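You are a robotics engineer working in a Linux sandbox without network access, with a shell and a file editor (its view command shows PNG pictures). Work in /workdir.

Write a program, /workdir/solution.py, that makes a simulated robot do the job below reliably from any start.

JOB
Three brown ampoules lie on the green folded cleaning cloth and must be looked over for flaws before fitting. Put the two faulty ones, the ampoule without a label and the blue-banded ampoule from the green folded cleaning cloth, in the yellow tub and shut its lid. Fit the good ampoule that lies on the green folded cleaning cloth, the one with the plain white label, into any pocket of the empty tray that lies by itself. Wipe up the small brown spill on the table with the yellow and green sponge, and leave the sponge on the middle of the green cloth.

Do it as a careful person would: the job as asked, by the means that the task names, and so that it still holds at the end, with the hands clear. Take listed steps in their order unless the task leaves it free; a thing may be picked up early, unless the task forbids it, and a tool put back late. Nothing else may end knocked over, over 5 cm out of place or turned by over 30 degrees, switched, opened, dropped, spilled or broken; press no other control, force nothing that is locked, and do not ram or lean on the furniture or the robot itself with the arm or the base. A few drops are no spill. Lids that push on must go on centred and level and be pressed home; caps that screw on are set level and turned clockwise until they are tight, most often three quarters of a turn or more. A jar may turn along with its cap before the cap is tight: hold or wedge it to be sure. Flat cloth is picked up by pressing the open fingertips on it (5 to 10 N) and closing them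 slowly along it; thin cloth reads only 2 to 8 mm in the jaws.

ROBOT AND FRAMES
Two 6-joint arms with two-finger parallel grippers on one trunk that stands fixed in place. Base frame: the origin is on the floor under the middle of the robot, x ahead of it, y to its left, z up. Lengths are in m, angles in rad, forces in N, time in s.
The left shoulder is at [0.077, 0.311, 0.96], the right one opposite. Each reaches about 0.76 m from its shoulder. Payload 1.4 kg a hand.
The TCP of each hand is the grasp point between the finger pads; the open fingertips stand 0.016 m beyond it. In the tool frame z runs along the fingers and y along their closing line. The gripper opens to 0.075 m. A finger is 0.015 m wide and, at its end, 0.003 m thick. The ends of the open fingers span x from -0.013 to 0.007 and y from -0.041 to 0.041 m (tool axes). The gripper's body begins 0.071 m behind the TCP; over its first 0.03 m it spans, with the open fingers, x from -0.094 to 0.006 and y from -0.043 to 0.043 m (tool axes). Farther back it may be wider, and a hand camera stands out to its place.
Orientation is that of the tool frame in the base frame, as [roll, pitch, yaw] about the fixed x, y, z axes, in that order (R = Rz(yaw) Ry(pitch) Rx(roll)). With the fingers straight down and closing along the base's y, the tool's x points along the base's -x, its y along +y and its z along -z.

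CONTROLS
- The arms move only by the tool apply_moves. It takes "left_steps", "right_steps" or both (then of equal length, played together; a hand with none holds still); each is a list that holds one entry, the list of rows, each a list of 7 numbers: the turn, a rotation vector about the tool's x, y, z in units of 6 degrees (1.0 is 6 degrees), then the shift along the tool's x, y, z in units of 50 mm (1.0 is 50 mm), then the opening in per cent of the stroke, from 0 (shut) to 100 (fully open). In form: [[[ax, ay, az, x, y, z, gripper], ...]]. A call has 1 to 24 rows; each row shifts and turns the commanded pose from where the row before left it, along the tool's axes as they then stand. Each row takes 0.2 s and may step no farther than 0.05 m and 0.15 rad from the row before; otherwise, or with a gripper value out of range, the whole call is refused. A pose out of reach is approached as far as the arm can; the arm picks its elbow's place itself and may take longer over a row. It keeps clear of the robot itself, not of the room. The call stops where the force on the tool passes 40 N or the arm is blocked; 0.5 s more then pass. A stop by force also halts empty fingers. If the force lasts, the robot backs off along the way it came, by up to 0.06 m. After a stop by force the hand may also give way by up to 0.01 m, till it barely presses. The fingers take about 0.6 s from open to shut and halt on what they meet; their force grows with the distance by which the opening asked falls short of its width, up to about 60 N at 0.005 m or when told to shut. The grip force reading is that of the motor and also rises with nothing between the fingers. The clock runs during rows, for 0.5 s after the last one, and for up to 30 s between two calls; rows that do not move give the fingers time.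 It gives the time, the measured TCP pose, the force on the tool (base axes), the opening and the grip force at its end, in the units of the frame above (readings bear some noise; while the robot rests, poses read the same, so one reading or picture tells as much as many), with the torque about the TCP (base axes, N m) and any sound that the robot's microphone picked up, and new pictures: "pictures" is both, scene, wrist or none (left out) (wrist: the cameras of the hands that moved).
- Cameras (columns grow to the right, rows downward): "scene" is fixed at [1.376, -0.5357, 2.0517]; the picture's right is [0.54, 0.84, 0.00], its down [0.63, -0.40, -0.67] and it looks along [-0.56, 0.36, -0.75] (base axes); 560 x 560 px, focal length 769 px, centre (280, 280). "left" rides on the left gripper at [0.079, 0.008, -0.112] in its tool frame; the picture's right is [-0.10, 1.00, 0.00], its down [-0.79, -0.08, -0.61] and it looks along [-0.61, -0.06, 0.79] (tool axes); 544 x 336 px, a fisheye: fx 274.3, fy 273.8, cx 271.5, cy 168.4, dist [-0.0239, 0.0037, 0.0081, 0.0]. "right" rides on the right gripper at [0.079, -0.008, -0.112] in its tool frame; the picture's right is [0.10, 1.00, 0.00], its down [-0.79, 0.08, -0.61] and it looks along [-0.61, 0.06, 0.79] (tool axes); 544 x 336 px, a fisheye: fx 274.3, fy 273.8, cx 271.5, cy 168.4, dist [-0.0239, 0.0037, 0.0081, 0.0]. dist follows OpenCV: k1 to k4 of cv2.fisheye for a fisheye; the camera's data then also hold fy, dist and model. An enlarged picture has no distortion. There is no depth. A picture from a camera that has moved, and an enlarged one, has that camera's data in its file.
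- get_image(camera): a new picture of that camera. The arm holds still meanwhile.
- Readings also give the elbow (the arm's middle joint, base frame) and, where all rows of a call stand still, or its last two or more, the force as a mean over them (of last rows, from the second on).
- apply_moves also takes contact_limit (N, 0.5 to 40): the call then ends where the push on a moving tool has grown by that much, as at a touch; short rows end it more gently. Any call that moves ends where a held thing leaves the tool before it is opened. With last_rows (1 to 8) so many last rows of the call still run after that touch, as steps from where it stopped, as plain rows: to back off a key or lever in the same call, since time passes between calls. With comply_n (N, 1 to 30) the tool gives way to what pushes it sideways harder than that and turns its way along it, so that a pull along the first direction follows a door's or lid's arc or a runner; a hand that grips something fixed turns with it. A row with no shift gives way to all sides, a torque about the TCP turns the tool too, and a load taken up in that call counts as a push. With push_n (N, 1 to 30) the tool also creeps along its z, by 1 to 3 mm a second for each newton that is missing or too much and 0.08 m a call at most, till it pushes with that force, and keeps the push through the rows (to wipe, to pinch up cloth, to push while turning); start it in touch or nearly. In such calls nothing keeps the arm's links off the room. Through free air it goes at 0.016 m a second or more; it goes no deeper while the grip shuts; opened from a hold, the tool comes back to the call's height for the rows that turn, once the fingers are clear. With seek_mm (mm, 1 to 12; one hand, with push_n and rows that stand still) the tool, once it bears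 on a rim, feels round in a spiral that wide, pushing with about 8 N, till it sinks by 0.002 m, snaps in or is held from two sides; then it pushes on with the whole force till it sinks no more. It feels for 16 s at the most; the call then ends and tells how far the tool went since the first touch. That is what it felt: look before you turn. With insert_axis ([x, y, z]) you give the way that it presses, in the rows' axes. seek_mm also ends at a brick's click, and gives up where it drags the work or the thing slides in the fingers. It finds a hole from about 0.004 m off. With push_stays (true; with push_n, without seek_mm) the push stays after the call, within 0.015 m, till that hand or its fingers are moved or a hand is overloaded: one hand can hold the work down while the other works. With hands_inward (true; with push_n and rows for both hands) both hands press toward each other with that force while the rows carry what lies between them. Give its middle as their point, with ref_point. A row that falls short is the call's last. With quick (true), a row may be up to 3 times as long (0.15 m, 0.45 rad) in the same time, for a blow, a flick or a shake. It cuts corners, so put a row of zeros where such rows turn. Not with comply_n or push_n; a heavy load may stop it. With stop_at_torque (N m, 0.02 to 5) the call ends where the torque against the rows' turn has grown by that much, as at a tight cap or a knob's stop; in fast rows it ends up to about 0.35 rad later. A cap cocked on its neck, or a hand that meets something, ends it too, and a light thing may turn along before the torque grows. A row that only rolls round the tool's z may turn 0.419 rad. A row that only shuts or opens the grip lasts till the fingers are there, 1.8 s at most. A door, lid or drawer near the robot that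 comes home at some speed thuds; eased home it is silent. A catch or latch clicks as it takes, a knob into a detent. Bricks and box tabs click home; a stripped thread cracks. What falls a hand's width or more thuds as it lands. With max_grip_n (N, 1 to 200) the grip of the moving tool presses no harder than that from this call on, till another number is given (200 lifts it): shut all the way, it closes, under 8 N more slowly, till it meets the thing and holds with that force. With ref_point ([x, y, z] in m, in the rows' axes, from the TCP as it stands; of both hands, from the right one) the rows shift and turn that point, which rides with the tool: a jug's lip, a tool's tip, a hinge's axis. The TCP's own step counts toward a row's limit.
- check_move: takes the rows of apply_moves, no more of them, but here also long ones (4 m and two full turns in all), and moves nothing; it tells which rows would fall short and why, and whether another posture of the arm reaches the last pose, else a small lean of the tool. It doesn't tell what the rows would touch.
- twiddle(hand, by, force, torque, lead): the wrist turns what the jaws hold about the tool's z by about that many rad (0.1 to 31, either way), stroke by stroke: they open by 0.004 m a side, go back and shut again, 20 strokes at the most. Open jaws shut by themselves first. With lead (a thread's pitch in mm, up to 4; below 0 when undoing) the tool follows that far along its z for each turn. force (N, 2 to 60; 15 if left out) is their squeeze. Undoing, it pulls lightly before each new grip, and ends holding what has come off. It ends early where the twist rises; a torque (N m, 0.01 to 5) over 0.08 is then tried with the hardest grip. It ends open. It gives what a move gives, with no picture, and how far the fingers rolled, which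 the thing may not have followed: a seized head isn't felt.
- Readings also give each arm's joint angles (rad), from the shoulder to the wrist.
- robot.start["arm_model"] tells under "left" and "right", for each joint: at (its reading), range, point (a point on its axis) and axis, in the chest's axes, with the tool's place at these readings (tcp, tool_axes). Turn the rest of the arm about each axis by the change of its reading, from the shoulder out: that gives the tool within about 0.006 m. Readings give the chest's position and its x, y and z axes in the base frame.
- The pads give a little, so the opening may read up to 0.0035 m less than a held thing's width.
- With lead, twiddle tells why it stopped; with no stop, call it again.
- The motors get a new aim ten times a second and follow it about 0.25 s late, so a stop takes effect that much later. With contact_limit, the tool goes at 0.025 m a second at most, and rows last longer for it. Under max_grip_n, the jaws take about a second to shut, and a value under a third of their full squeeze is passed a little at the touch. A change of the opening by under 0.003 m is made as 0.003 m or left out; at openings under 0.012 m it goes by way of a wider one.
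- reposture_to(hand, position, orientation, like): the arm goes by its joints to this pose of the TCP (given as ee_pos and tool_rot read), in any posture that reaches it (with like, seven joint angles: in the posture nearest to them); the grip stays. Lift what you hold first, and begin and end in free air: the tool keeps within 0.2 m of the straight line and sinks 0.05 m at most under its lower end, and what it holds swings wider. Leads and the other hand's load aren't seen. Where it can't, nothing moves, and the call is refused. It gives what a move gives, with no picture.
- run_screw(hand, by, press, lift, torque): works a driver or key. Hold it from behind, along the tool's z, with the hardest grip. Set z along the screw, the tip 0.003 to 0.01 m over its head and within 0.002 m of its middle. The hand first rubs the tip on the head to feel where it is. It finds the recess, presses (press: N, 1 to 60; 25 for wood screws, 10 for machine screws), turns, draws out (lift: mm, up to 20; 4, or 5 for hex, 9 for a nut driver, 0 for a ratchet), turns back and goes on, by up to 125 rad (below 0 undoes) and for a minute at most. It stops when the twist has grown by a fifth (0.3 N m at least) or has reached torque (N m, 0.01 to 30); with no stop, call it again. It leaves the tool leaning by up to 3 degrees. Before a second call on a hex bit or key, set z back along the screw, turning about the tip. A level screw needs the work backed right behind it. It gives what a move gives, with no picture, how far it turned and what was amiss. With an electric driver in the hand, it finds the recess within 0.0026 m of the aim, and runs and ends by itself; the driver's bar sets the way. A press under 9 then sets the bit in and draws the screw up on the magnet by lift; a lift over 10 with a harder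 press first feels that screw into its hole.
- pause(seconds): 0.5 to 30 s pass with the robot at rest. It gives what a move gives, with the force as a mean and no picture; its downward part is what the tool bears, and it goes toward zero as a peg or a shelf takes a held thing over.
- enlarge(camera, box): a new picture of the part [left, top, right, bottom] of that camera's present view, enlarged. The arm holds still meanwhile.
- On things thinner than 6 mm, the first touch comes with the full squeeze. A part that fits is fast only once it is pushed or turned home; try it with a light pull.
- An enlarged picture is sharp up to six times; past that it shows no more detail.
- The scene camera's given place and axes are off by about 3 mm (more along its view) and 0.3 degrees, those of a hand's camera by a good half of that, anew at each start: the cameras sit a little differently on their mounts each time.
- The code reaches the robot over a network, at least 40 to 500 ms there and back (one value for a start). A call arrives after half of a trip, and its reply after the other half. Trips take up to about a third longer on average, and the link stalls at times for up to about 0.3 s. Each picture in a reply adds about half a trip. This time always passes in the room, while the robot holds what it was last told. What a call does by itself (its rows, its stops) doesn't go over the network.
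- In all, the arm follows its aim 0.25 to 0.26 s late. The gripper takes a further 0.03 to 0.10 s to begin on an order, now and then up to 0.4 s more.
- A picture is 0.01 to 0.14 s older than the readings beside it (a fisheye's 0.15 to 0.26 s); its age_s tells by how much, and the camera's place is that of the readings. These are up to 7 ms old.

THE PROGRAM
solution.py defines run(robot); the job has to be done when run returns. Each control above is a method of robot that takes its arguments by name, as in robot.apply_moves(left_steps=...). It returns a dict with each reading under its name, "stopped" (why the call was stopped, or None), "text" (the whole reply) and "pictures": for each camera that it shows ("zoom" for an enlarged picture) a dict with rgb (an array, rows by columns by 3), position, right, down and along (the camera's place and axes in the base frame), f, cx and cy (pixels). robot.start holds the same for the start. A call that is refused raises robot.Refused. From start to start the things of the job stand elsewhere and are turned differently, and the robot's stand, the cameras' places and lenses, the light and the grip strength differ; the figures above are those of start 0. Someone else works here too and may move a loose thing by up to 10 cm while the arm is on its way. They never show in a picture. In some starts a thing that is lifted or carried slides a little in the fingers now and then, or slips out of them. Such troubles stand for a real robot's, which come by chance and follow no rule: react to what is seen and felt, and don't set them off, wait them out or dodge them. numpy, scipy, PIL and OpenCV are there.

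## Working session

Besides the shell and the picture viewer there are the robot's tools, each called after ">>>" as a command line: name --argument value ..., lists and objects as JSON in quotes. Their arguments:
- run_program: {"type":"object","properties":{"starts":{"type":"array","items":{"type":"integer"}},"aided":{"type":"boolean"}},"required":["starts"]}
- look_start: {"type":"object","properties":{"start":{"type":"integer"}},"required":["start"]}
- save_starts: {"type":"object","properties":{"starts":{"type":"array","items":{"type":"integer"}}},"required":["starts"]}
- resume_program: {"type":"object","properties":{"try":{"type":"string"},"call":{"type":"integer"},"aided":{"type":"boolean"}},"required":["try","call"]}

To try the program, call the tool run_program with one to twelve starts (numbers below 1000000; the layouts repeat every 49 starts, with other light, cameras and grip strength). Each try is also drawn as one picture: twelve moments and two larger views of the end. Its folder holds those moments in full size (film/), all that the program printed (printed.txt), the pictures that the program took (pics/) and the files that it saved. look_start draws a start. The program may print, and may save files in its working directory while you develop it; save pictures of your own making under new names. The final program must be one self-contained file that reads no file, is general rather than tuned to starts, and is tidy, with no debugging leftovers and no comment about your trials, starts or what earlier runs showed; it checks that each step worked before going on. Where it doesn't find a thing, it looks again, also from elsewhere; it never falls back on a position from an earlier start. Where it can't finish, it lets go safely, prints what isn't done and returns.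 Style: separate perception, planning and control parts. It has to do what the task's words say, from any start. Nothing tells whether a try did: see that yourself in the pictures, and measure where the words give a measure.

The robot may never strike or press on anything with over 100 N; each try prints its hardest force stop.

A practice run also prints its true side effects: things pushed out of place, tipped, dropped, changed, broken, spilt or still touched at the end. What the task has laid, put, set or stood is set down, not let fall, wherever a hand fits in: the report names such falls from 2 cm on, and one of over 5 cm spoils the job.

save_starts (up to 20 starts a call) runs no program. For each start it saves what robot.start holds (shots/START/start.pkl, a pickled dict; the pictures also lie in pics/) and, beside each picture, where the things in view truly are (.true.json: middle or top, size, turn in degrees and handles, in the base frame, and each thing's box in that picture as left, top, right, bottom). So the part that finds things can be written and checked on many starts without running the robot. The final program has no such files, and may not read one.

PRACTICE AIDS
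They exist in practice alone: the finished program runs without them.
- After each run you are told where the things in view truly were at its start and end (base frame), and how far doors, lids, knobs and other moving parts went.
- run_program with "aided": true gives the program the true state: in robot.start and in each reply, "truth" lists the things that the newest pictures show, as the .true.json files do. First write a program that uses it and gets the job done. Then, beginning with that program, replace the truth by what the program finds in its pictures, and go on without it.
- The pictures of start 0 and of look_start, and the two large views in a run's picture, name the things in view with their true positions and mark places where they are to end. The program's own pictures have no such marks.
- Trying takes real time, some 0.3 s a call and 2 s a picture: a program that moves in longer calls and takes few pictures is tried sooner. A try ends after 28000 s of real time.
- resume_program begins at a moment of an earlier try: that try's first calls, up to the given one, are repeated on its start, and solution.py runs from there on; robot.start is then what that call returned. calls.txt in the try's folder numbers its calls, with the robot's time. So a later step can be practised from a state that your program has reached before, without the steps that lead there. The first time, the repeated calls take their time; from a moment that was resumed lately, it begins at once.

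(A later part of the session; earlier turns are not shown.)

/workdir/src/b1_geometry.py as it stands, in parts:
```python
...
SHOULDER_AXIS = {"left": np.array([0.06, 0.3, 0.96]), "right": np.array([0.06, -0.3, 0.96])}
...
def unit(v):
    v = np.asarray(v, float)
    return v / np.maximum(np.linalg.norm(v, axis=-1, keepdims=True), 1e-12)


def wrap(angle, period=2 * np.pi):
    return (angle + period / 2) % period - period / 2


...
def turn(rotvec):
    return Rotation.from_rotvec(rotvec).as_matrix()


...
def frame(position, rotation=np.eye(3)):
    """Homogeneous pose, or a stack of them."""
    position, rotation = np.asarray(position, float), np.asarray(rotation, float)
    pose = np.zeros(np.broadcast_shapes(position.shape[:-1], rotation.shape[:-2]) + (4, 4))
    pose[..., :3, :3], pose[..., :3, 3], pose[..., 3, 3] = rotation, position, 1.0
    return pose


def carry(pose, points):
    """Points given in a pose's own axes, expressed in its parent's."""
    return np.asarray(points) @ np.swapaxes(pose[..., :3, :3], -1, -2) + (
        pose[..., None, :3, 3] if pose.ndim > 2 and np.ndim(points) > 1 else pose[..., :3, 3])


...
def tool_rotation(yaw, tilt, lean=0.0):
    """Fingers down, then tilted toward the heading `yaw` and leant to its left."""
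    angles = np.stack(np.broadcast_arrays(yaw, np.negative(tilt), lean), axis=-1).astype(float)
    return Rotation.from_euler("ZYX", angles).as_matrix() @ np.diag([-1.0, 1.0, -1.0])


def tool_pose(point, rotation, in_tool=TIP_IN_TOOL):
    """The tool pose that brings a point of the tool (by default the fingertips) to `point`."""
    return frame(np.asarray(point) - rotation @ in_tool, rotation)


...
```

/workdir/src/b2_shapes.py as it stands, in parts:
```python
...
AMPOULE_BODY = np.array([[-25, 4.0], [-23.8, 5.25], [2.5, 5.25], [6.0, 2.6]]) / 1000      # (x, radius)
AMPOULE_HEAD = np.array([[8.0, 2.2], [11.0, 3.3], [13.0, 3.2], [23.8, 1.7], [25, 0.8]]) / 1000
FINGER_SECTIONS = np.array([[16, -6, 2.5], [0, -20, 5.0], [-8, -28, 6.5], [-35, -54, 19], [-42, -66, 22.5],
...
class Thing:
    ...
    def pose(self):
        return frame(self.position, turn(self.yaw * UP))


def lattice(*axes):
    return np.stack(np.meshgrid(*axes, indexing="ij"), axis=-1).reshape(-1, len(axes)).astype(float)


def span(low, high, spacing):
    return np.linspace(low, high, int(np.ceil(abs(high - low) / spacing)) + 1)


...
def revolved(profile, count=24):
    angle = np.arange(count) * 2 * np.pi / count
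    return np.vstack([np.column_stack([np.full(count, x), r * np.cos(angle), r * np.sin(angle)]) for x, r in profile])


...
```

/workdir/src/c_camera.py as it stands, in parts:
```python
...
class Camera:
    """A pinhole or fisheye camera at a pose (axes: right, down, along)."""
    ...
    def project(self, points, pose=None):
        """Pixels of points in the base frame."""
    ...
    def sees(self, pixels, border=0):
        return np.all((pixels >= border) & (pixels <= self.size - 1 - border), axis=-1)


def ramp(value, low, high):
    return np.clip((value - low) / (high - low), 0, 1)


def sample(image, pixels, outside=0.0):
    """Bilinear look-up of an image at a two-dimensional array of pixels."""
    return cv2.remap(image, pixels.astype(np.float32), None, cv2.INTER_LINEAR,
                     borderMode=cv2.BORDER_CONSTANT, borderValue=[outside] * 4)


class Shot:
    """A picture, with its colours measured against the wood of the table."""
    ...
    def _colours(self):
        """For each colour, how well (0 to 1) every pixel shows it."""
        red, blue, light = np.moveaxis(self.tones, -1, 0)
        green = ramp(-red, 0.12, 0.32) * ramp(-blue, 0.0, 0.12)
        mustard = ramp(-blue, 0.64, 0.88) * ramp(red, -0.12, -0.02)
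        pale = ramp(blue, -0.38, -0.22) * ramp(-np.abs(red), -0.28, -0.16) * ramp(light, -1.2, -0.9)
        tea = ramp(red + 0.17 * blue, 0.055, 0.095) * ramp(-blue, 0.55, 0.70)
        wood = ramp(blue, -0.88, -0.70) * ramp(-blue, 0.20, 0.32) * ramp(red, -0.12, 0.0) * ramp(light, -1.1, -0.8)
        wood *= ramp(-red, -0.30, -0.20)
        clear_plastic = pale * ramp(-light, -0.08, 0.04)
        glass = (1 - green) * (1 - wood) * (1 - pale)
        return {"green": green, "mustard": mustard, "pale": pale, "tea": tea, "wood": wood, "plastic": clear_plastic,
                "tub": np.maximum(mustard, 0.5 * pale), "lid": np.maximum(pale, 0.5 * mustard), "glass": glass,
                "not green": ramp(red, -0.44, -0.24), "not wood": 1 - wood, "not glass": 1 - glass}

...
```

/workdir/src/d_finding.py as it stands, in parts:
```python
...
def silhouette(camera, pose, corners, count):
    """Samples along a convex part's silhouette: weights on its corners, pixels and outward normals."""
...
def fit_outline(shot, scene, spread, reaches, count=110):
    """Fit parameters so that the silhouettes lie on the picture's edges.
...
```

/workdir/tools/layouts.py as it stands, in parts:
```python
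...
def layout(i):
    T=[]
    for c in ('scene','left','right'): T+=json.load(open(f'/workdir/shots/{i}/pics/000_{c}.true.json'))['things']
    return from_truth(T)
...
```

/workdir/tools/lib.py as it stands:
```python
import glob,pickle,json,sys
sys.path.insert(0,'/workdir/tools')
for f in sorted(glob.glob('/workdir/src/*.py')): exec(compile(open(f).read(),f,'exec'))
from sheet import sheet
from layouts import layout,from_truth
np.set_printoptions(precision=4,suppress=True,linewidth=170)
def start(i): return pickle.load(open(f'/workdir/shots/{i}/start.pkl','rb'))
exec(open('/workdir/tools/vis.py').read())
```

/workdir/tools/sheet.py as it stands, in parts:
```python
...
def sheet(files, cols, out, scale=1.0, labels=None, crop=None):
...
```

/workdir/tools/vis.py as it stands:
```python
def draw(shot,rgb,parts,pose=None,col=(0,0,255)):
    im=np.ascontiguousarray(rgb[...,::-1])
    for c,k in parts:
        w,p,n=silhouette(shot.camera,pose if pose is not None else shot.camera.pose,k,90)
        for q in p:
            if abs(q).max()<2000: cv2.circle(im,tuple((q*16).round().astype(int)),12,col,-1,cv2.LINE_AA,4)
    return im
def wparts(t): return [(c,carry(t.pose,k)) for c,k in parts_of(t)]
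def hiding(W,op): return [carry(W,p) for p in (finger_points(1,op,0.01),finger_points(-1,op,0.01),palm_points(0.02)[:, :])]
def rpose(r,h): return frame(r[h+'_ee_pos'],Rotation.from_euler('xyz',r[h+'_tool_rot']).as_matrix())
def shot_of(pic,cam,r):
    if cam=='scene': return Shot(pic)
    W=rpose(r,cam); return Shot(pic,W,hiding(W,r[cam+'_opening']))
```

```bash
cd /workdir && cat tools/layouts.py tools/sheet.py tools/showlog.py; cat shots/0/pics/*scene*.true.json | head -c 5000; ls shots/0 shots/0/pics runs runs/014*
```

```text
import json,numpy as np,glob
def layout(i):
    T=[]
    for c in ('scene','left','right'): T+=json.load(open(f'/workdir/shots/{i}/pics/000_{c}.true.json'))['things']
    return from_truth(T)
def from_truth(T):
    g=lambda n,k=None:next((x for x in T if x['name']==n and (k is None or k in x)),None)
    L={}
    lid=g('reject tub lid')
    if lid:
        a=np.array(lid['axis']); back=np.array([a[1],-a[0]]); back/=np.linalg.norm(back)
        t=g('yellow reject tub','top'); c=g('yellow reject tub','centre')
        xy=np.array(t['top'][:2]) if t else np.array(c['centre'][:2]) if c else np.array(lid['pivot'][:2])-0.045*back
        L['tub']=(xy[0],xy[1],np.arctan2(back[1],back[0])); L['lid']=lid
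    c=g('folded cleaning cloth')
    if c: L['cloth']=np.array(c['centre'][:2]); 
    t=g('empty ampoule tray','centre') or g('empty ampoule tray','top')
    if t: L['tray']=np.array((t.get('centre') or t['top'])[:2])
    s=g('sponge')
    if s:
        k=np.array(s['corners']); e=max((k[1]-k[0],k[2]-k[1]),key=lambda v:np.linalg.norm(v[:2])); L['sponge']=(s['centre'][0],s['centre'][1],np.arctan2(e[1],e[0])); L['sponge_raw']=s
    return L
import cv2, numpy as np, sys
def sheet(files, cols, out, scale=1.0, labels=None, crop=None):
    ims=[]
    for i,f in enumerate(files):
        im=cv2.imread(f) if isinstance(f,str) else f
        if crop: im=im[crop[1]:crop[3],crop[0]:crop[2]]
        if scale!=1: im=cv2.resize(im,None,fx=scale,fy=scale,interpolation=cv2.INTER_CUBIC if scale>1 else cv2.INTER_AREA)
        im=im.copy()
        if labels: cv2.putText(im,str(labels[i]),(4,18),cv2.FONT_HERSHEY_SIMPLEX,0.6,(0,0,255),2)
        ims.append(im)
    h=max(i.shape[0] for i in ims); w=max(i.shape[1] for i in ims)
    rows=(len(ims)+cols-1)//cols
    S=np.zeros((rows*h,cols*w,3),np.uint8)
    for i,im in enumerate(ims):
        r,c=divmod(i,cols); S[r*h:r*h+im.shape[0],c*w:c*w+im.shape[1]]=im
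    cv2.imwrite(out,S)
import sys,pickle; sys.path.insert(0,'/workdir/tools')
from sheet import sheet
L=pickle.load(open(sys.argv[1]+'/log.pkl','rb'))
idx=eval(sys.argv[2]) if len(sys.argv)>2 else range(len(L))
idx=[i for i in idx if i<len(L)]
cols=int(sys.argv[3]) if len(sys.argv)>3 else 5
sc=float(sys.argv[4]) if len(sys.argv)>4 else 0.6
sheet([L[i]['pic']['rgb'][...,::-1] for i in idx],cols,'/workdir/view/a.png',scale=sc,labels=[f"{i} {L[i]['tag']}" for i in idx])
{"time_s": 0.0, "things": [{"name": "unlabelled ampoule", "centre": [0.496, 0.22, 0.745], "size": [0.01, 0.05, 0.011], "yaw": -90.0, "tilt": 0, "foot_top_z": [0.74, 0.751], "box": [346, 282, 361, 297]}, {"name": "yellow reject tub", "top": [0.569, -0.073, 0.723], "size": [0.1, 0.075], "yaw": -173.0}, {"name": "blue-banded ampoule", "centre": [0.496, 0.17, 0.745], "size": [0.01, 0.05, 0.011], "yaw": -90.0, "tilt": 0, "foot_top_z": [0.74, 0.751], "box": [328, 290, 343, 306]}, {"name": "reject tub lid", "centre": [0.578, -0.143, 0.856], "handles": [[0.581, -0.167, 0.899]], "moves": "turns", "axis": [0.99, 0.13, 0.0], "pivot": [0.575, -0.117, 0.815], "now": 120.2, "shut_open": [0.0, 125.0], "box": [203, 332, 259, 380]}, {"name": "ampoule", "centre": [0.496, 0.115, 0.745], "size": [0.01, 0.05, 0.011], "yaw": -90.0, "tilt": 0, "foot_top_z": [0.74, 0.751], "box": [308, 300, 322, 317]}, {"name": "empty ampoule tray", "top": [0.44, -0.03, 0.721], "size": [0.128, 0.052], "yaw": -90.0}, {"name": "sponge", "centre": [0.578, -0.192, 0.736], "corners": [[0.626, -0.216, 0.723], [0.582, -0.138, 0.723], [0.53, -0.168, 0.723], [0.574, -0.246, 0.749]], "top_z": 0.752, "box": [186, 375, 237, 429]}, {"name": "folded cleaning cloth", "centre": [0.49, 0.17, 0.73], "size": [0.161, 0.168, 0.02], "yaw": -90.0, "tilt": 0, "foot_top_z":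 [0.719, 0.741], "box": [289, 268, 383, 341]}, {"name": "empty ampoule tray", "centre": [0.44, -0.03, 0.723], "size": [0.142, 0.06, 0.007], "yaw": -90.0, "tilt": 0, "foot_top_z": [0.72, 0.727], "box": [214, 307, 280, 342]}, {"name": "yellow reject tub", "centre": [0.569, -0.072, 0.767], "size": [0.11, 0.087, 0.095], "yaw": -173.0, "tilt": 0, "foot_top_z": [0.72, 0.815], "box": [226, 322, 293, 404]}, {"name": "long carton flap", "centre": [0.646, 0.628, 0.874], "handles": [[0.646, 0.596, 0.915]], "moves": "turns", "axis": [1.0, 0.0, 0.0], "pivot": [0.646, 0.667, 0.824], "now": 128.0, "shut_open": [0.0, 170.0], "box": [483, 164, 560, 236]}]}runs:
004_start39
005_start12
006_start2
007_start12
008_start12
008_start5
009_start12
010_start13
011_start39
012_start39
013_start13
013_start23
013_start39
014_start13
014_start39

runs/014_start13:
calls.txt
film
film.png
log.pkl
pics
printed.txt
solution.py

runs/014_start39:
calls.txt
film
film.png
log.pkl
pics
printed.txt
solution.py

shots/0:
pics
start.pkl

shots/0/pics:
000_left.json
000_left.png
000_left.true.json
000_right.json
000_right.png
000_right.true.json
000_scene.json
000_scene.png
000_scene.true.json
```

View /workdir/start0/pics/000_scene.png

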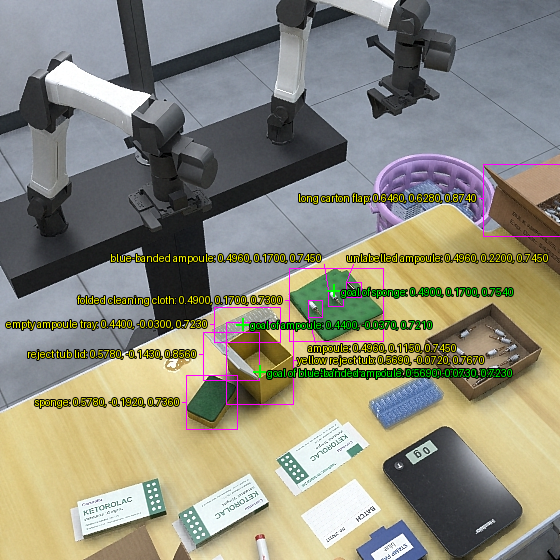

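```bash
cd /workdir && cat > /tmp/r.py <<'E'
import sys; sys.path.insert(0,'/workdir/tools')
from lib import *
for i in range(49):
    L=layout(i); d=lambda p,h:np.linalg.norm(np.array(p[:2])-SHOULDER_AXIS[h][:2])
    b=lambda p,h:np.degrees(np.arctan2(*(np.array(p[:2])-SHOULDER_AXIS[h][:2])[::-1]))
    t=L['tub']; s=L['sponge']; c=L['cloth']
    print(f"{i:2d} cl {c[0]:.2f} {c[1]:.2f} R{d(c,'right'):.2f}|tub {t[0]:.2f} {t[1]:5.2f} y{np.degrees(t[2]):4.0f} L{d(t,'left'):.2f} {wrap(np.degrees(t[2])-b(t,'left'),360):4.0f} R{d(t,'right'):.2f} {wrap(np.degrees(t[2])-b(t,'right'),360):4.0f}|sp {s[0]:.2f} {s[1]:5.2f} L{d(s,'left'):.2f} R{d(s,'right'):.2f} {wrap(np.degrees(s[2])-b(s,'right'),180):3.0f} dt{np.hypot(s[0]-t[0],s[1]-t[1]):.2f}")
E
python3 /tmp/r.py
```

```text
 0 cl 0.49 0.17 R0.64|tub 0.57 -0.07 y -83 L0.63  -46 R0.56 -107|sp 0.58 -0.19 L0.71 R0.53 -72 dt0.12
 1 cl 0.44 0.17 R0.60|tub 0.49 -0.10 y  -5 L0.59   38 R0.48  -30|sp 0.47 -0.34 L0.76 R0.41 -54 dt0.24
 2 cl 0.44 0.17 R0.60|tub 0.53 -0.07 y  29 L0.60   68 R0.52    4|sp 0.49 -0.33 L0.77 R0.43  44 dt0.26
 3 cl 0.39 0.12 R0.53|tub 0.48 -0.09 y -90 L0.57  -47 R0.47 -116|sp 0.48 -0.37 L0.79 R0.42  23 dt0.28
 4 cl 0.39 0.22 R0.62|tub 0.45  0.01 y   6 L0.48   43 R0.50  -33|sp 0.58 -0.13 L0.68 R0.55  52 dt0.20
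 5 cl 0.44 0.17 R0.60|tub 0.50 -0.07 y -79 L0.57  -39 R0.49 -107|sp 0.62 -0.23 L0.78 R0.57 -15 dt0.21
 6 cl 0.44 0.17 R0.60|tub 0.61 -0.07 y 127 L0.66  161 R0.60  104|sp 0.51 -0.29 L0.74 R0.45  57 dt0.24
 7 cl 0.49 0.17 R0.64|tub 0.58 -0.06 y-115 L0.63  -80 R0.57 -140|sp 0.62 -0.23 L0.78 R0.57  63 dt0.18
 8 cl 0.44 0.17 R0.60|tub 0.61 -0.03 y 176 L0.64 -153 R0.61  149|sp 0.53 -0.29 L0.76 R0.47  85 dt0.27
 9 cl 0.39 0.17 R0.57|tub 0.57 -0.07 y  -5 L0.63   31 R0.57  -29|sp 0.59 -0.22 L0.75 R0.54 -19 dt0.16
10 cl 0.44 0.12 R0.57|tub 0.59 -0.12 y 133 L0.68  172 R0.56  115|sp 0.55 -0.30 L0.77 R0.49  76 dt0.18
11 cl 0.49 0.22 R0.67|tub 0.67  0.04 y -49 L0.66  -26 R0.70  -78|sp 0.58 -0.15 L0.68 R0.54  86 dt0.20
12 cl 0.44 0.22 R0.64|tub 0.52  0.02 y  44 L0.54   76 R0.56    9|sp 0.58 -0.23 L0.74 R0.53  71 dt0.25
13 cl 0.39 0.17 R0.57|tub 0.58 -0.04 y   6 L0.63   39 R0.59  -20|sp 0.55 -0.21 L0.71 R0.50  16 dt0.17
14 cl 0.39 0.12 R0.53|tub 0.50 -0.17 y-100 L0.64  -53 R0.46 -117|sp 0.50 -0.28 L0.73 R0.44  88 dt0.12
15 cl 0.44 0.17 R0.60|tub 0.54 -0.09 y  49 L0.62   88 R0.53   25|sp 0.54 -0.26 L0.74 R0.48  23 dt0.17
16 cl 0.39 0.22 R0.62|tub 0.58 -0.05 y -28 L0.63    6 R0.58  -53|sp 0.56 -0.21 L0.72 R0.51 -59 dt0.16
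17 cl 0.39 0.17 R0.57|tub 0.57  0.03 y  27 L0.57   55 R0.61   -6|sp 0.45 -0.18 L0.62 R0.41  63 dt0.25
18 cl 0.49 0.22 R0.67|tub 0.56  0.05 y -98 L0.56  -71 R0.61 -133|sp 0.62 -0.25 L0.78 R0.56  82 dt0.30
19 cl 0.49 0.22 R0.67|tub 0.67 -0.09 y 118 L0.73  150 R0.65   99|sp 0.57 -0.27 L0.76 R0.51  35 dt0.21
20 cl 0.49 0.17 R0.64|tub 0.66 -0.10 y -69 L0.72  -36 R0.63  -88|sp 0.59 -0.28 L0.79 R0.53 -23 dt0.20
21 cl 0.49 0.17 R0.64|tub 0.62 -0.04 y-178 L0.66 -147 R0.62  157|sp 0.60 -0.17 L0.72 R0.56  15 dt0.13
22 cl 0.44 0.12 R0.57|tub 0.54 -0.14 y -13 L0.65   30 R0.50  -32|sp 0.54 -0.29 L0.76 R0.48   9 dt0.16
23 cl 0.39 0.17 R0.57|tub 0.55 -0.01 y   8 L0.58   40 R0.57  -22|sp 0.55 -0.20 L0.70 R0.50 -20 dt0.19
24 cl 0.49 0.12 R0.60|tub 0.66 -0.12 y -38 L0.73   -3 R0.62  -55|sp 0.62 -0.32 L0.84 R0.56  55 dt0.21
25 cl 0.49 0.22 R0.67|tub 0.64 -0.04 y-125 L0.67  -95 R0.63 -149|sp 0.63 -0.24 L0.78 R0.57 -73 dt0.20
26 cl 0.39 0.22 R0.62|tub 0.58 -0.08 y -14 L0.64   21 R0.57  -38|sp 0.60 -0.22 L0.75 R0.54 -11 dt0.14
27 cl 0.39 0.22 R0.62|tub 0.44 -0.02 y 176 L0.50 -144 R0.47  140|sp 0.47 -0.22 L0.67 R0.42  19 dt0.20
28 cl 0.44 0.17 R0.60|tub 0.58 -0.03 y 170 L0.61 -158 R0.59  142|sp 0.57 -0.19 L0.71 R0.52 -84 dt0.17
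29 cl 0.39 0.17 R0.57|tub 0.49 -0.11 y-146 L0.59 -103 R0.48 -170|sp 0.46 -0.36 L0.77 R0.40 -67 dt0.26
30 cl 0.39 0.17 R0.57|tub 0.46 -0.19 y-180 L0.63 -130 R0.42  165|sp 0.42 -0.36 L0.75 R0.37 -52 dt0.17
31 cl 0.49 0.12 R0.60|tub 0.59 -0.09 y -13 L0.66   23 R0.57  -35|sp 0.57 -0.25 L0.75 R0.51 -88 dt0.16
32 cl 0.39 0.22 R0.62|tub 0.53 -0.04 y   9 L0.58   45 R0.53  -20|sp 0.42 -0.30 L0.70 R0.36  -4 dt0.28
33 cl 0.39 0.12 R0.53|tub 0.55 -0.16 y  54 L0.67   97 R0.51   37|sp 0.46 -0.39 L0.80 R0.41 -63 dt0.25
34 cl 0.39 0.12 R0.53|tub 0.53 -0.07 y 158 L0.60 -164 R0.52  132|sp 0.46 -0.24 L0.67 R0.41  -1 dt0.18
35 cl 0.44 0.17 R0.60|tub 0.54 -0.04 y-163 L0.59 -128 R0.55  168|sp 0.51 -0.30 L0.75 R0.45 -64 dt0.26
36 cl 0.49 0.17 R0.64|tub 0.63 -0.09 y -39 L0.69   -5 R0.61  -59|sp 0.48 -0.32 L0.75 R0.42  64 dt0.27
37 cl 0.44 0.22 R0.64|tub 0.54  0.01 y-122 L0.56  -91 R0.57 -155|sp 0.62 -0.21 L0.75 R0.56 -49 dt0.23
38 cl 0.44 0.12 R0.57|tub 0.57 -0.16 y  96 L0.68  138 R0.53   80|sp 0.53 -0.37 L0.81 R0.47 -72 dt0.21
39 cl 0.39 0.17 R0.57|tub 0.55 -0.05 y 179 L0.60 -145 R0.55  152|sp 0.46 -0.18 L0.62 R0.41 -13 dt0.17
40 cl 0.44 0.22 R0.64|tub 0.56 -0.03 y-138 L0.60 -104 R0.57 -166|sp 0.51 -0.21 L0.68 R0.46  89 dt0.19
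41 cl 0.44 0.17 R0.60|tub 0.60 -0.08 y 147 L0.66 -178 R0.59  125|sp 0.62 -0.29 L0.81 R0.56 -73 dt0.21
42 cl 0.49 0.12 R0.60|tub 0.66 -0.13 y 121 L0.74  156 R0.63  105|sp 0.60 -0.28 L0.79 R0.54  23 dt0.16
43 cl 0.49 0.12 R0.60|tub 0.60 -0.09 y-153 L0.67 -117 R0.58 -173|sp 0.57 -0.40 L0.86 R0.52 -37 dt0.31
44 cl 0.49 0.17 R0.64|tub 0.58 -0.04 y  87 L0.62  120 R0.59   60|sp 0.69 -0.29 L0.86 R0.63 -78 dt0.28
45 cl 0.39 0.12 R0.53|tub 0.49 -0.07 y  73 L0.56  114 R0.49   44|sp 0.53 -0.21 L0.69 R0.48  15 dt0.15
46 cl 0.39 0.17 R0.57|tub 0.49 -0.03 y  31 L0.54   69 R0.51   -1|sp 0.49 -0.24 L0.69 R0.43  56 dt0.22
47 cl 0.39 0.22 R0.62|tub 0.55 -0.01 y   4 L0.58   36 R0.57  -27|sp 0.55 -0.20 L0.70 R0.50  17 dt0.20
48 cl 0.44 0.22 R0.64|tub 0.61  0.06 y -92 L0.60  -68 R0.66 -125|sp 0.53 -0.28 L0.74 R0.47 -62 dt0.35
```

```bash
cd /workdir && python3 - <<'E'
import pickle
for r in ['013_start13','013_start23','013_start39','014_start13','014_start39','007_start12','009_start12','010_start13','011_start39']:
    L=pickle.load(open(f'runs/{r}/log.pkl','rb'))
    print(r,[(i,l['tag'],l['cam'][0],round(l['pic']['f'])) for i,l in enumerate(L)][:16],len(L))
E
python3 tools/showlog.py runs/014_start13 "range(8)" 4 0.75
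```

```text
013_start13 [(0, 'pre', 'l', 650), (1, 'down', 'l', 1302), (2, 'held', 'l', 1302), (3, 'lift', 'l', 1302), (4, 'tray', 'l', 372), (5, 'over', 'l', 372), (6, 'overz', 'l', 1302), (7, 'after', 'l', 372), (8, 'afterz', 'l', 1280), (9, 's', 's', 6513), (10, 'pre', 'l', 650), (11, 'down', 'l', 1302), (12, 'held', 'l', 1302), (13, 'lift', 'l', 1302), (14, 'tray', 'l', 372), (15, 'over', 'l', 372)] 30
013_start23 [(0, 'pre', 'l', 650), (1, 'down', 'l', 1302), (2, 'held', 'l', 1302), (3, 'lift', 'l', 1302), (4, 'tray', 'l', 372), (5, 'over', 'l', 372), (6, 'overz', 'l', 1302), (7, 'after', 'l', 372), (8, 'afterz', 'l', 1280), (9, 's', 's', 9365), (10, 'pre', 'l', 650), (11, 'down', 'l', 1302), (12, 'held', 'l', 1302), (13, 'lift', 'l', 1302), (14, 'tray', 'l', 372), (15, 'over', 'l', 372)] 30
013_start39 [(0, 'pre', 'l', 650), (1, 'down', 'l', 1302), (2, 'held', 'l', 1302), (3, 'lift', 'l', 1302), (4, 'tray', 'l', 372), (5, 'over', 'l', 372), (6, 'overz', 'l', 1302), (7, 'after', 'l', 372), (8, 'afterz', 'l', 1280), (9, 's', 's', 8616), (10, 'pre', 'l', 650), (11, 'down', 'l', 1302), (12, 'held', 'l', 1302), (13, 'lift', 'l', 1302), (14, 'tray', 'l', 372), (15, 'over', 'l', 372)] 30
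014_start13 [(0, 'lift', 'l', 1302), (1, 'over', 'l', 372), (2, 'down', 'l', 1302), (3, 's', 's', 6513), (4, 'drag', 'l', 1302), (5, 's', 's', 6513), (6, 'afterz', 'l', 1280), (7, 'lift', 'l', 1302), (8, 'over', 'l', 372), (9, 'down', 'l', 1302), (10, 's', 's', 6651), (11, 'drag', 'l', 1302), (12, 's', 's', 6651), (13, 'afterz', 'l', 1280), (14, 'lift', 'l', 1302), (15, 'over', 'l', 372)] 21
014_start39 [(0, 'lift', 'l', 1302), (1, 'over', 'l', 372), (2, 'down', 'l', 1302), (3, 's', 's', 8616), (4, 'drag', 'l', 1302), (5, 's', 's', 8792), (6, 'afterz', 'l', 1280), (7, 'lift', 'l', 1302), (8, 'over', 'l', 372), (9, 'down', 'l', 1302), (10, 's', 's', 8616), (11, 'drag', 'l', 1302), (12, 's', 's', 8616), (13, 'afterz', 'l', 1280), (14, 'lift', 'l', 1302), (15, 'over', 'l', 372)] 21
007_start12 [(0, 'high', 'l', 464), (1, 'pre', 'l', 464), (2, 'prez', 'l', 1164), (3, 's', 's', 5385), (4, 'down', 'l', 1164), (5, 's', 's', 5385), (6, 'gripped', 'l', 1164), (7, 'lifted', 'l', 1164), (8, 's', 's', 5190), (9, 'tub', 'l', 372), (10, 's', 's', 2992), (11, 'rel', 'l', 372), (12, 'high', 'l', 464), (13, 'pre', 'l', 464), (14, 'prez', 'l', 1164), (15, 's', 's', 5523)] 24
009_start12 [(0, 'pre', 'l', 464), (1, 'down', 'l', 1164), (2, 'lifted', 'l', 1164), (3, 's', 's', 7693), (4, 'tub', 'l', 372), (5, 'rel', 'l', 372), (6, 'pre', 'l', 464), (7, 'down', 'l', 1164), (8, 'lifted', 'l', 1164), (9, 's', 's', 7978), (10, 'tub', 'l', 372), (11, 'rel', 'l', 372), (12, 'pre', 'l', 464), (13, 'down', 'l', 1164), (14, 'lifted', 'l', 1164), (15, 's', 's', 8285)] 19
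010_start13 [(0, 'rel', 'l', 1164), (1, 'after', 'l', 1112), (2, 's', 's', 6651), (3, 's', 's', 6651), (4, 'rel', 'l', 1164), (5, 'after', 'l', 1112), (6, 's', 's', 6796), (7, 's', 's', 6796), (8, 'rel', 'l', 1164), (9, 'after', 'l', 1112), (10, 's', 's', 6513), (11, 's', 's', 6513), (12, 's', 's', 3326), (13, 's', 's', 1737), (14, 's', 's', 1737), (15, 's', 's', 1737)] 18
011_start39 [(0, 's', 's', 2490), (1, 's', 's', 2971), (2, 's', 's', 2971), (3, 's', 's', 2971), (4, 's', 's', 3651), (5, 'sp', 'r', 372), (6, 'sp', 'r', 372), (7, 's', 's', 4142), (8, 's', 's', 4535), (9, 'spill', 'r', 372), (10, 's', 's', 4488), (11, 's', 's', 4488), (12, 'spill', 'r', 372), (13, 'spill', 'r', 372), (14, 'spill', 'r', 372), (15, 'spill', 'r', 372)] 16
```

View /workdir/view/a.png

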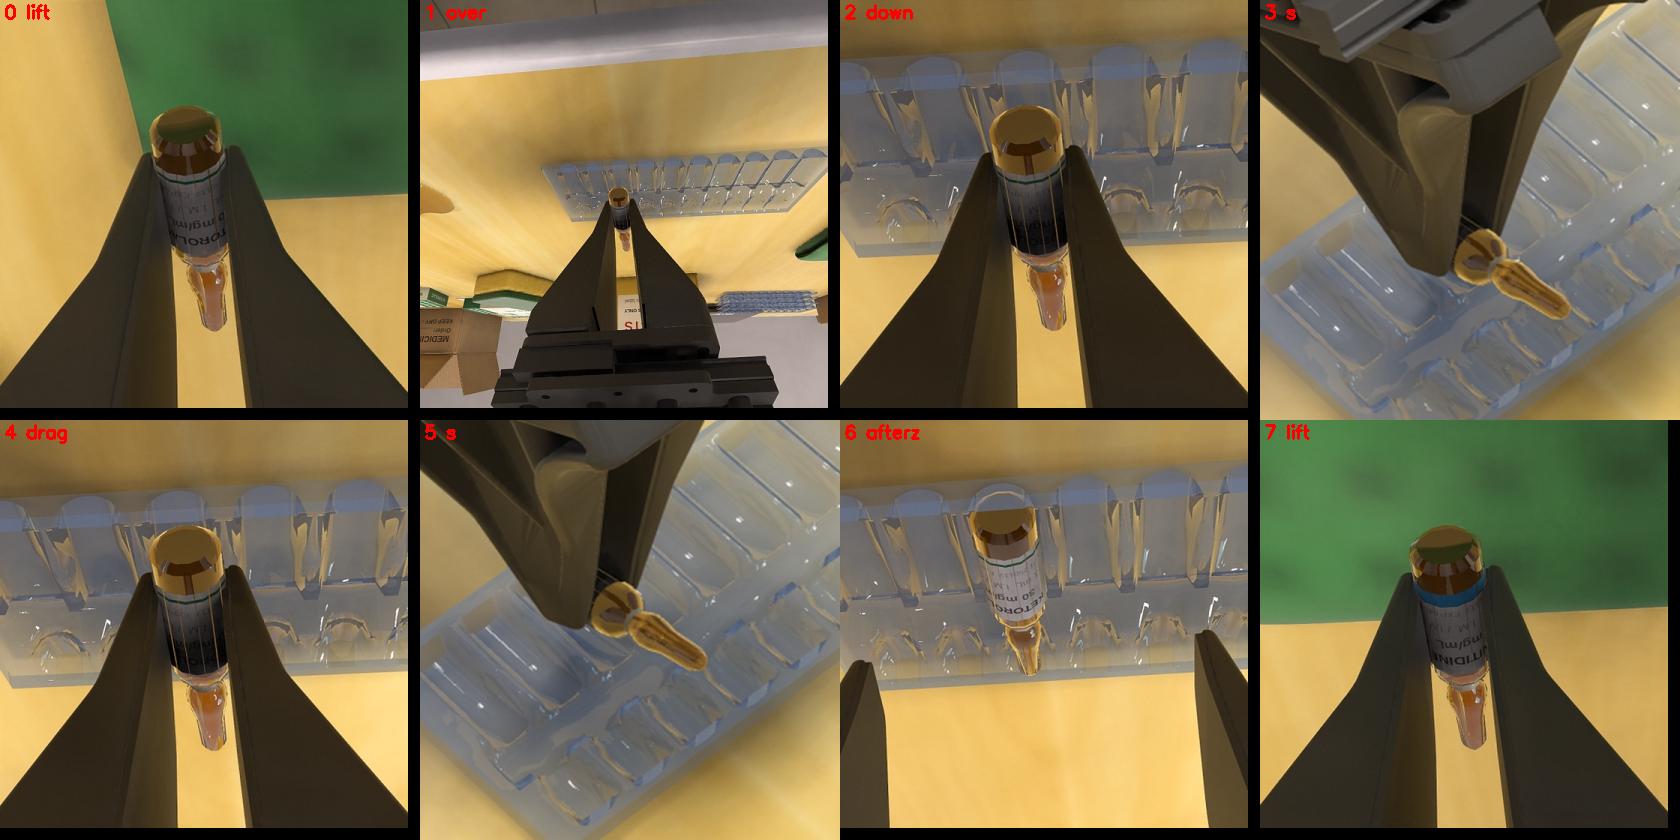

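```bash
cd /workdir && cat > /tmp/v.py <<'E'
import sys; sys.path.insert(0,'/workdir/tools')
from lib import *
ims=[]
for r,i in [('014_start13',2),('014_start39',2),('013_start23',6),('013_start23',8)]:
    l=pickle.load(open(f'runs/{r}/log.pkl','rb'))[i]
    sh=shot_of(l['pic'],l['cam'],l['read']); t=sh.tones
    g=lambda a,lo,hi:cv2.applyColorMap((ramp(a,lo,hi)*255).astype(np.uint8),cv2.COLORMAP_TURBO)
    for im in (l['pic']['rgb'][...,::-1],g(t[...,0],-0.3,0.7),g(t[...,1],-1.5,0.5),g(t[...,2],-2,0.3)): ims.append(im[60:470,170:350])
sheet(ims,8,'view/a.png',scale=1.1)
E
python3 /tmp/v.py
```

```text
(no output)
```

View /workdir/view/a.png

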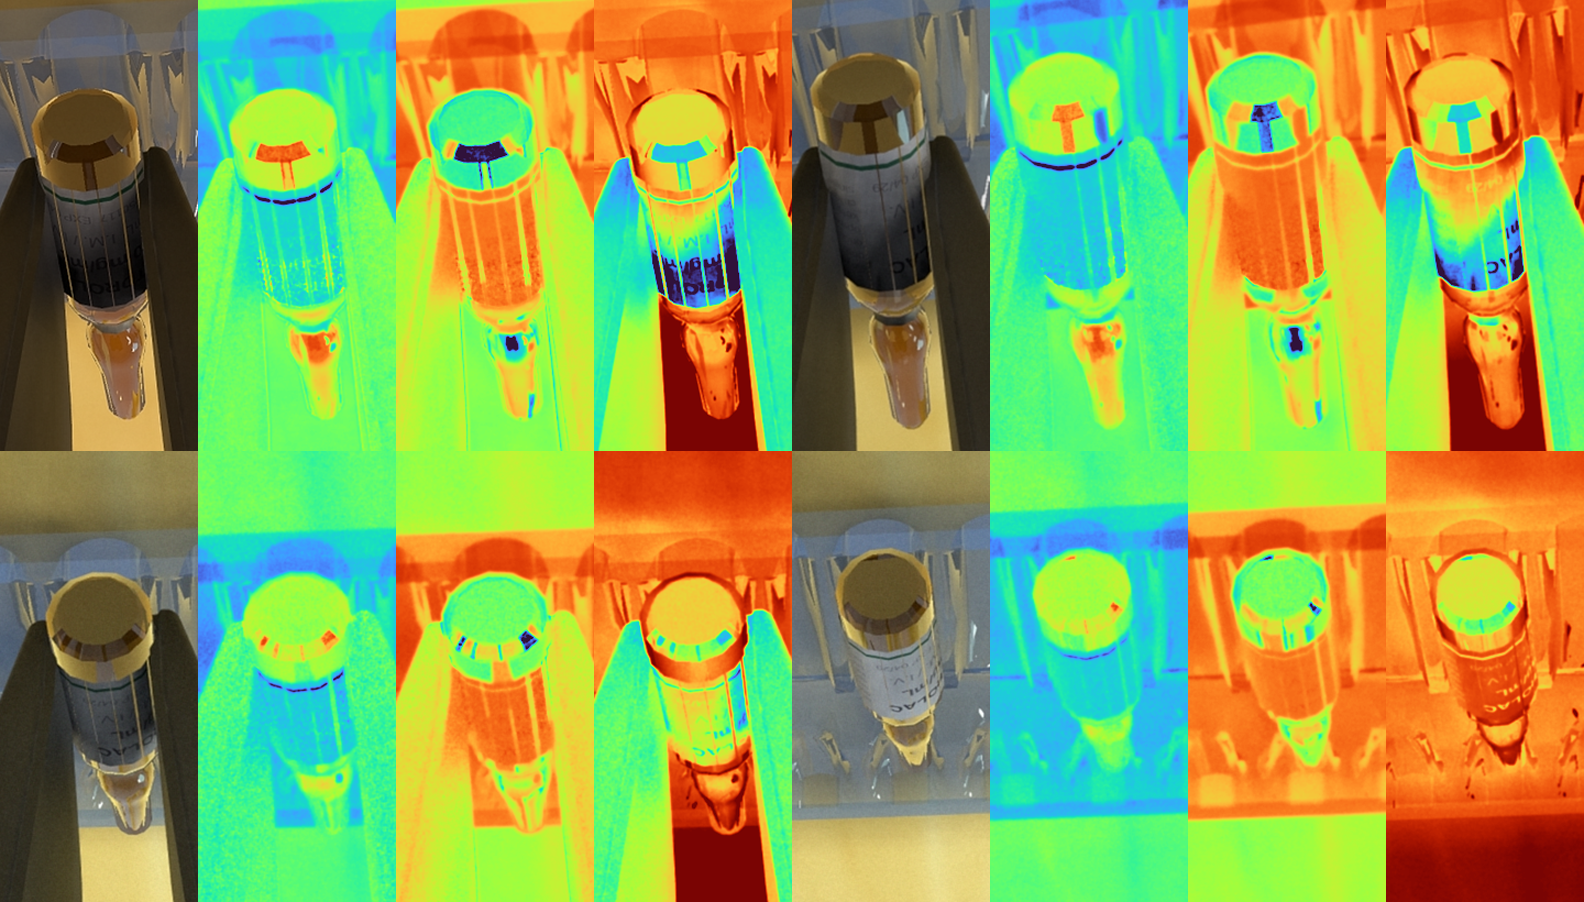

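```bash
cd /workdir && python3 - <<'E'
import re
s=open('src/b2_shapes.py').read()
s=s.replace('''AMPOULE_HEAD =''','''AMPOULE_FOOT = np.array([[-25, 4.0], [-23.8, 5.25], [-19.0, 5.25]]) / 1000                # bare of the label
AMPOULE_HEAD =''')
open('src/b2_shapes.py','w').write(s)
s=open('src/c_camera.py').read()
s=s.replace('''        return {"green": green,''','''        amber = ramp(red - blue, 0.35, 0.85) * ramp(light, -2.0, -1.5)
        return {"amber": amber, "dark": ramp(-light, -0.7, 0.5), "green": green,''')
open('src/c_camera.py','w').write(s)
E
cat >> src/d_finding.py <<'E'


def fit_held(shot, held):
    """Fit the pose, in the tool's axes, of a labelled ampoule between the fingers."""
    lens = np.linalg.inv(shot.wrist) @ shot.given_pose
    parts = [("amber", revolved(AMPOULE_FOOT)), ("dark", revolved(AMPOULE_HEAD))]

    def moved(pose, values):
        return frame(pose[:3, 3] + values[..., :3], turn(values[..., 3:] * [0, 1, 0]) @ pose[:3, :3])

    trials = moved(held, lattice(span(-0.012, 0.012, 0.001), span(-0.002, 0.002, 0.001), span(-0.006, 0.006, 0.0015),
                                 span(-0.45, 0.45, 0.075)))
    score = 0
    for (colour, corners), weight in zip(parts, (1.0, 0.8)):
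        mix, _, normals = silhouette(shot.camera, lens, carry(held, corners), 32)
        pixels = shot.camera.project(carry(trials, mix @ corners), lens)
        for side in (1, -1):
            shown = sample(shot.colours[colour], pixels - side * 0.006 * shot.camera.focal[0] * normals)
            score = score + side * weight * shown.mean(axis=1)
    best = trials[np.argmax(score)]

    def scene(values):
        return lens, [(colour, carry(moved(best, values), corners)) for colour, corners in parts]

    values, quality = fit_outline(shot, scene, [0.003, 0.002, 0.003, 0.1], (0.0015, 0.001, 0.0005))
    return moved(best, values), quality
E
cat > /tmp/v.py <<'E'
import sys,time; sys.path.insert(0,'/workdir/tools')
from lib import *
ims=[]
for r,idx in [('014_start13',[2,4,9,16]),('014_start39',[2,9,16]),('013_start23',[6,16]),('013_start13',[6,16]),('013_start39',[6])]:
  LG=pickle.load(open(f'runs/{r}/log.pkl','rb'))
  for i in idx:
    l=LG[i]; W=rpose(l['read'],l['cam']); sh=Shot(l['pic'],W)
    R=tool_rotation(0,np.radians(12)); held=np.linalg.inv(tool_pose([-0.006,0,-0.005],R))
    t0=time.time(); h,q=fit_held(sh,held)
    print(r,i,l['tag'],(h[:3,3]*1000).round(1),np.degrees(np.arctan2(-h[2,0],-h[0,0])).round(1),round(q,2),round(time.time()-t0,2))
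    lens=np.linalg.inv(W)@sh.given_pose
    im=draw(sh,(255*(l['pic']['rgb']/255)**0.7).astype(np.uint8),[(0,carry(h,revolved(p))) for p in (AMPOULE_FOOT,AMPOULE_HEAD,AMPOULE_BODY)],lens)
    ims.append(im[90:470,180:340])
print(held[:3,3]*1000,np.degrees(np.arctan2(-held[2,0],-held[0,0])))
sheet(ims,6,'view/a.png',scale=1.55)
E
python3 /tmp/v.py
```

```text
014_start13 2 down [-15.5  -2.2  21.7] -11.2 0.7 0.14
014_start13 4 drag [-15.9  -2.1  21.8] -11.2 0.77 0.08
014_start13 9 down [-15.5  -1.6  21.6] -12.0 0.7 0.07
014_start13 16 down [-11.9  -1.8  17.9] -13.7 0.6 0.07
014_start39 2 down [-12.   -2.1  18.3] -4.7 0.64 0.12
014_start39 9 down [-14.8  -1.9  18.8] -5.6 0.74 0.08
014_start39 16 down [-15.3  -1.9  15.7] -7.4 0.58 0.07
013_start23 6 overz [-12.    0.   21.8] -36.3 0.46 0.08
013_start23 16 overz [-15.7  -0.2  19.6] -24.5 0.62 0.08
013_start13 6 overz [-14.6  -0.9   9.7] -2.9 0.41 0.11
013_start13 16 overz [-15.5  -1.6  19.7] -16.9 0.5 0.08
013_start39 6 overz [-13.2  -2.4  18.9] -10.5 0.5 0.08
[-6.9084  0.     12.3567] -11.999999999999998
```

View /workdir/view/a.png

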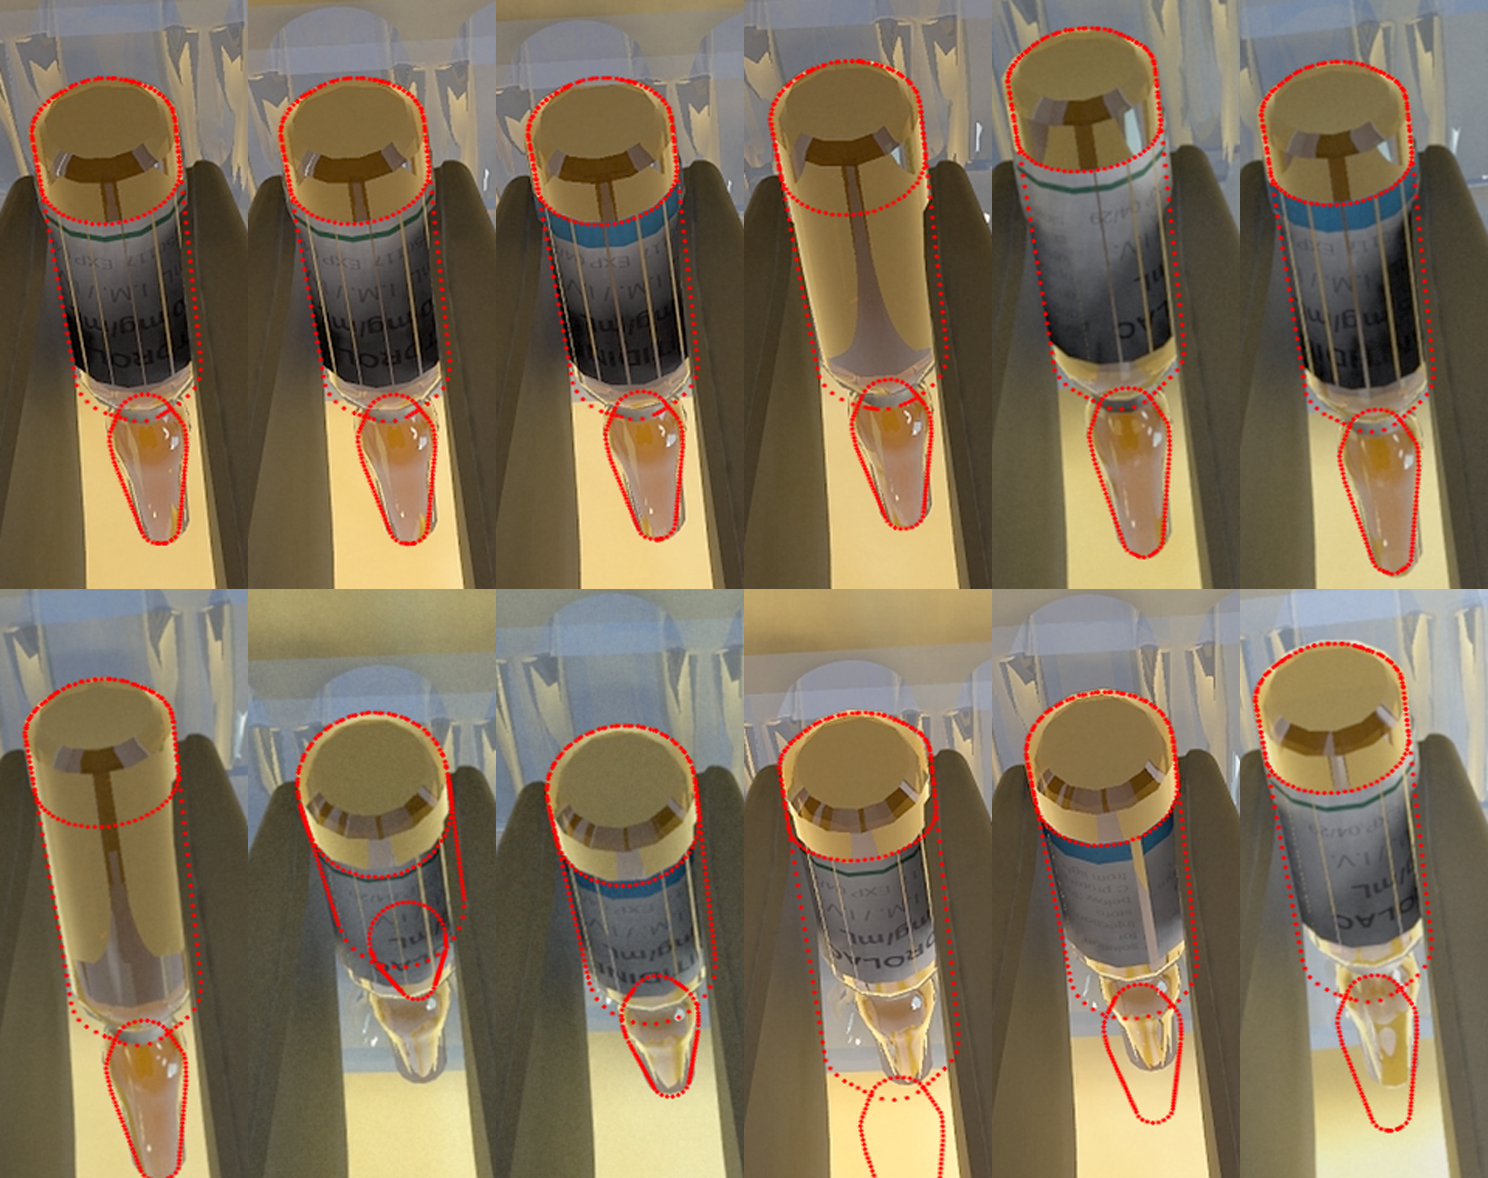

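```bash
cd /workdir && cat > /tmp/v.py <<'E'
import sys,time,os; sys.path.insert(0,'/workdir/tools')
from lib import *
ims=[]
for r in sorted(glob.glob('runs/*/log.pkl')):
  LG=pickle.load(open(r,'rb'))
  for i,l in enumerate(LG):
    if l['cam']!='scene' or l['pic']['f']<4000 or not l.get('truth'): continue
    cam=Camera(l['pic']); sh=None
    for t in l['truth']:
        if t['name'] in('ampoule','unlabelled ampoule','blue-banded ampoule') and abs(t['centre'][2]-0.745)<0.0011 and t.get('tilt',0)<2 and t['centre'][0]<0.6:
            c=np.array(t['centre']); ax=np.array([1.,0,0]); v=unit(c-cam.pose[:3,3]); s=unit(np.cross(v,ax))
            if not cam.sees(cam.project(c),90): continue
            g=c+np.arange(-40,40,0.1)[None,:,None]*1e-3*ax+np.arange(-12,12,0.1)[:,None,None]*1e-3*s
            im=sample(l['pic']['rgb'],cam.project(g))
            gr=(im[...,1].astype(int)-im[...,0]>15).mean()
            if gr>0.68:
                im=np.ascontiguousarray(im[...,::-1]); im[::50,::10]=(0,0,255); im[::10,::50]=(0,0,255)
                ims.append(im); print(r,i,t['name'],round(l['pic']['f']),round(v@ax,2))
sheet(ims[:10],2,'view/a.png')
E
python3 /tmp/v.py
```

```text
runs/007_start12/log.pkl 8 unlabelled ampoule 5190 0.11
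runs/007_start12/log.pkl 20 blue-banded ampoule 5385 0.1Traceback (most recent call last):
  File "/tmp/v.py", line 7, in <module>
    if l['cam']!='scene' or l['pic']['f']<4000 or not l.get('truth'): continue
       ~^^^^^^^
KeyError: 'cam'
```

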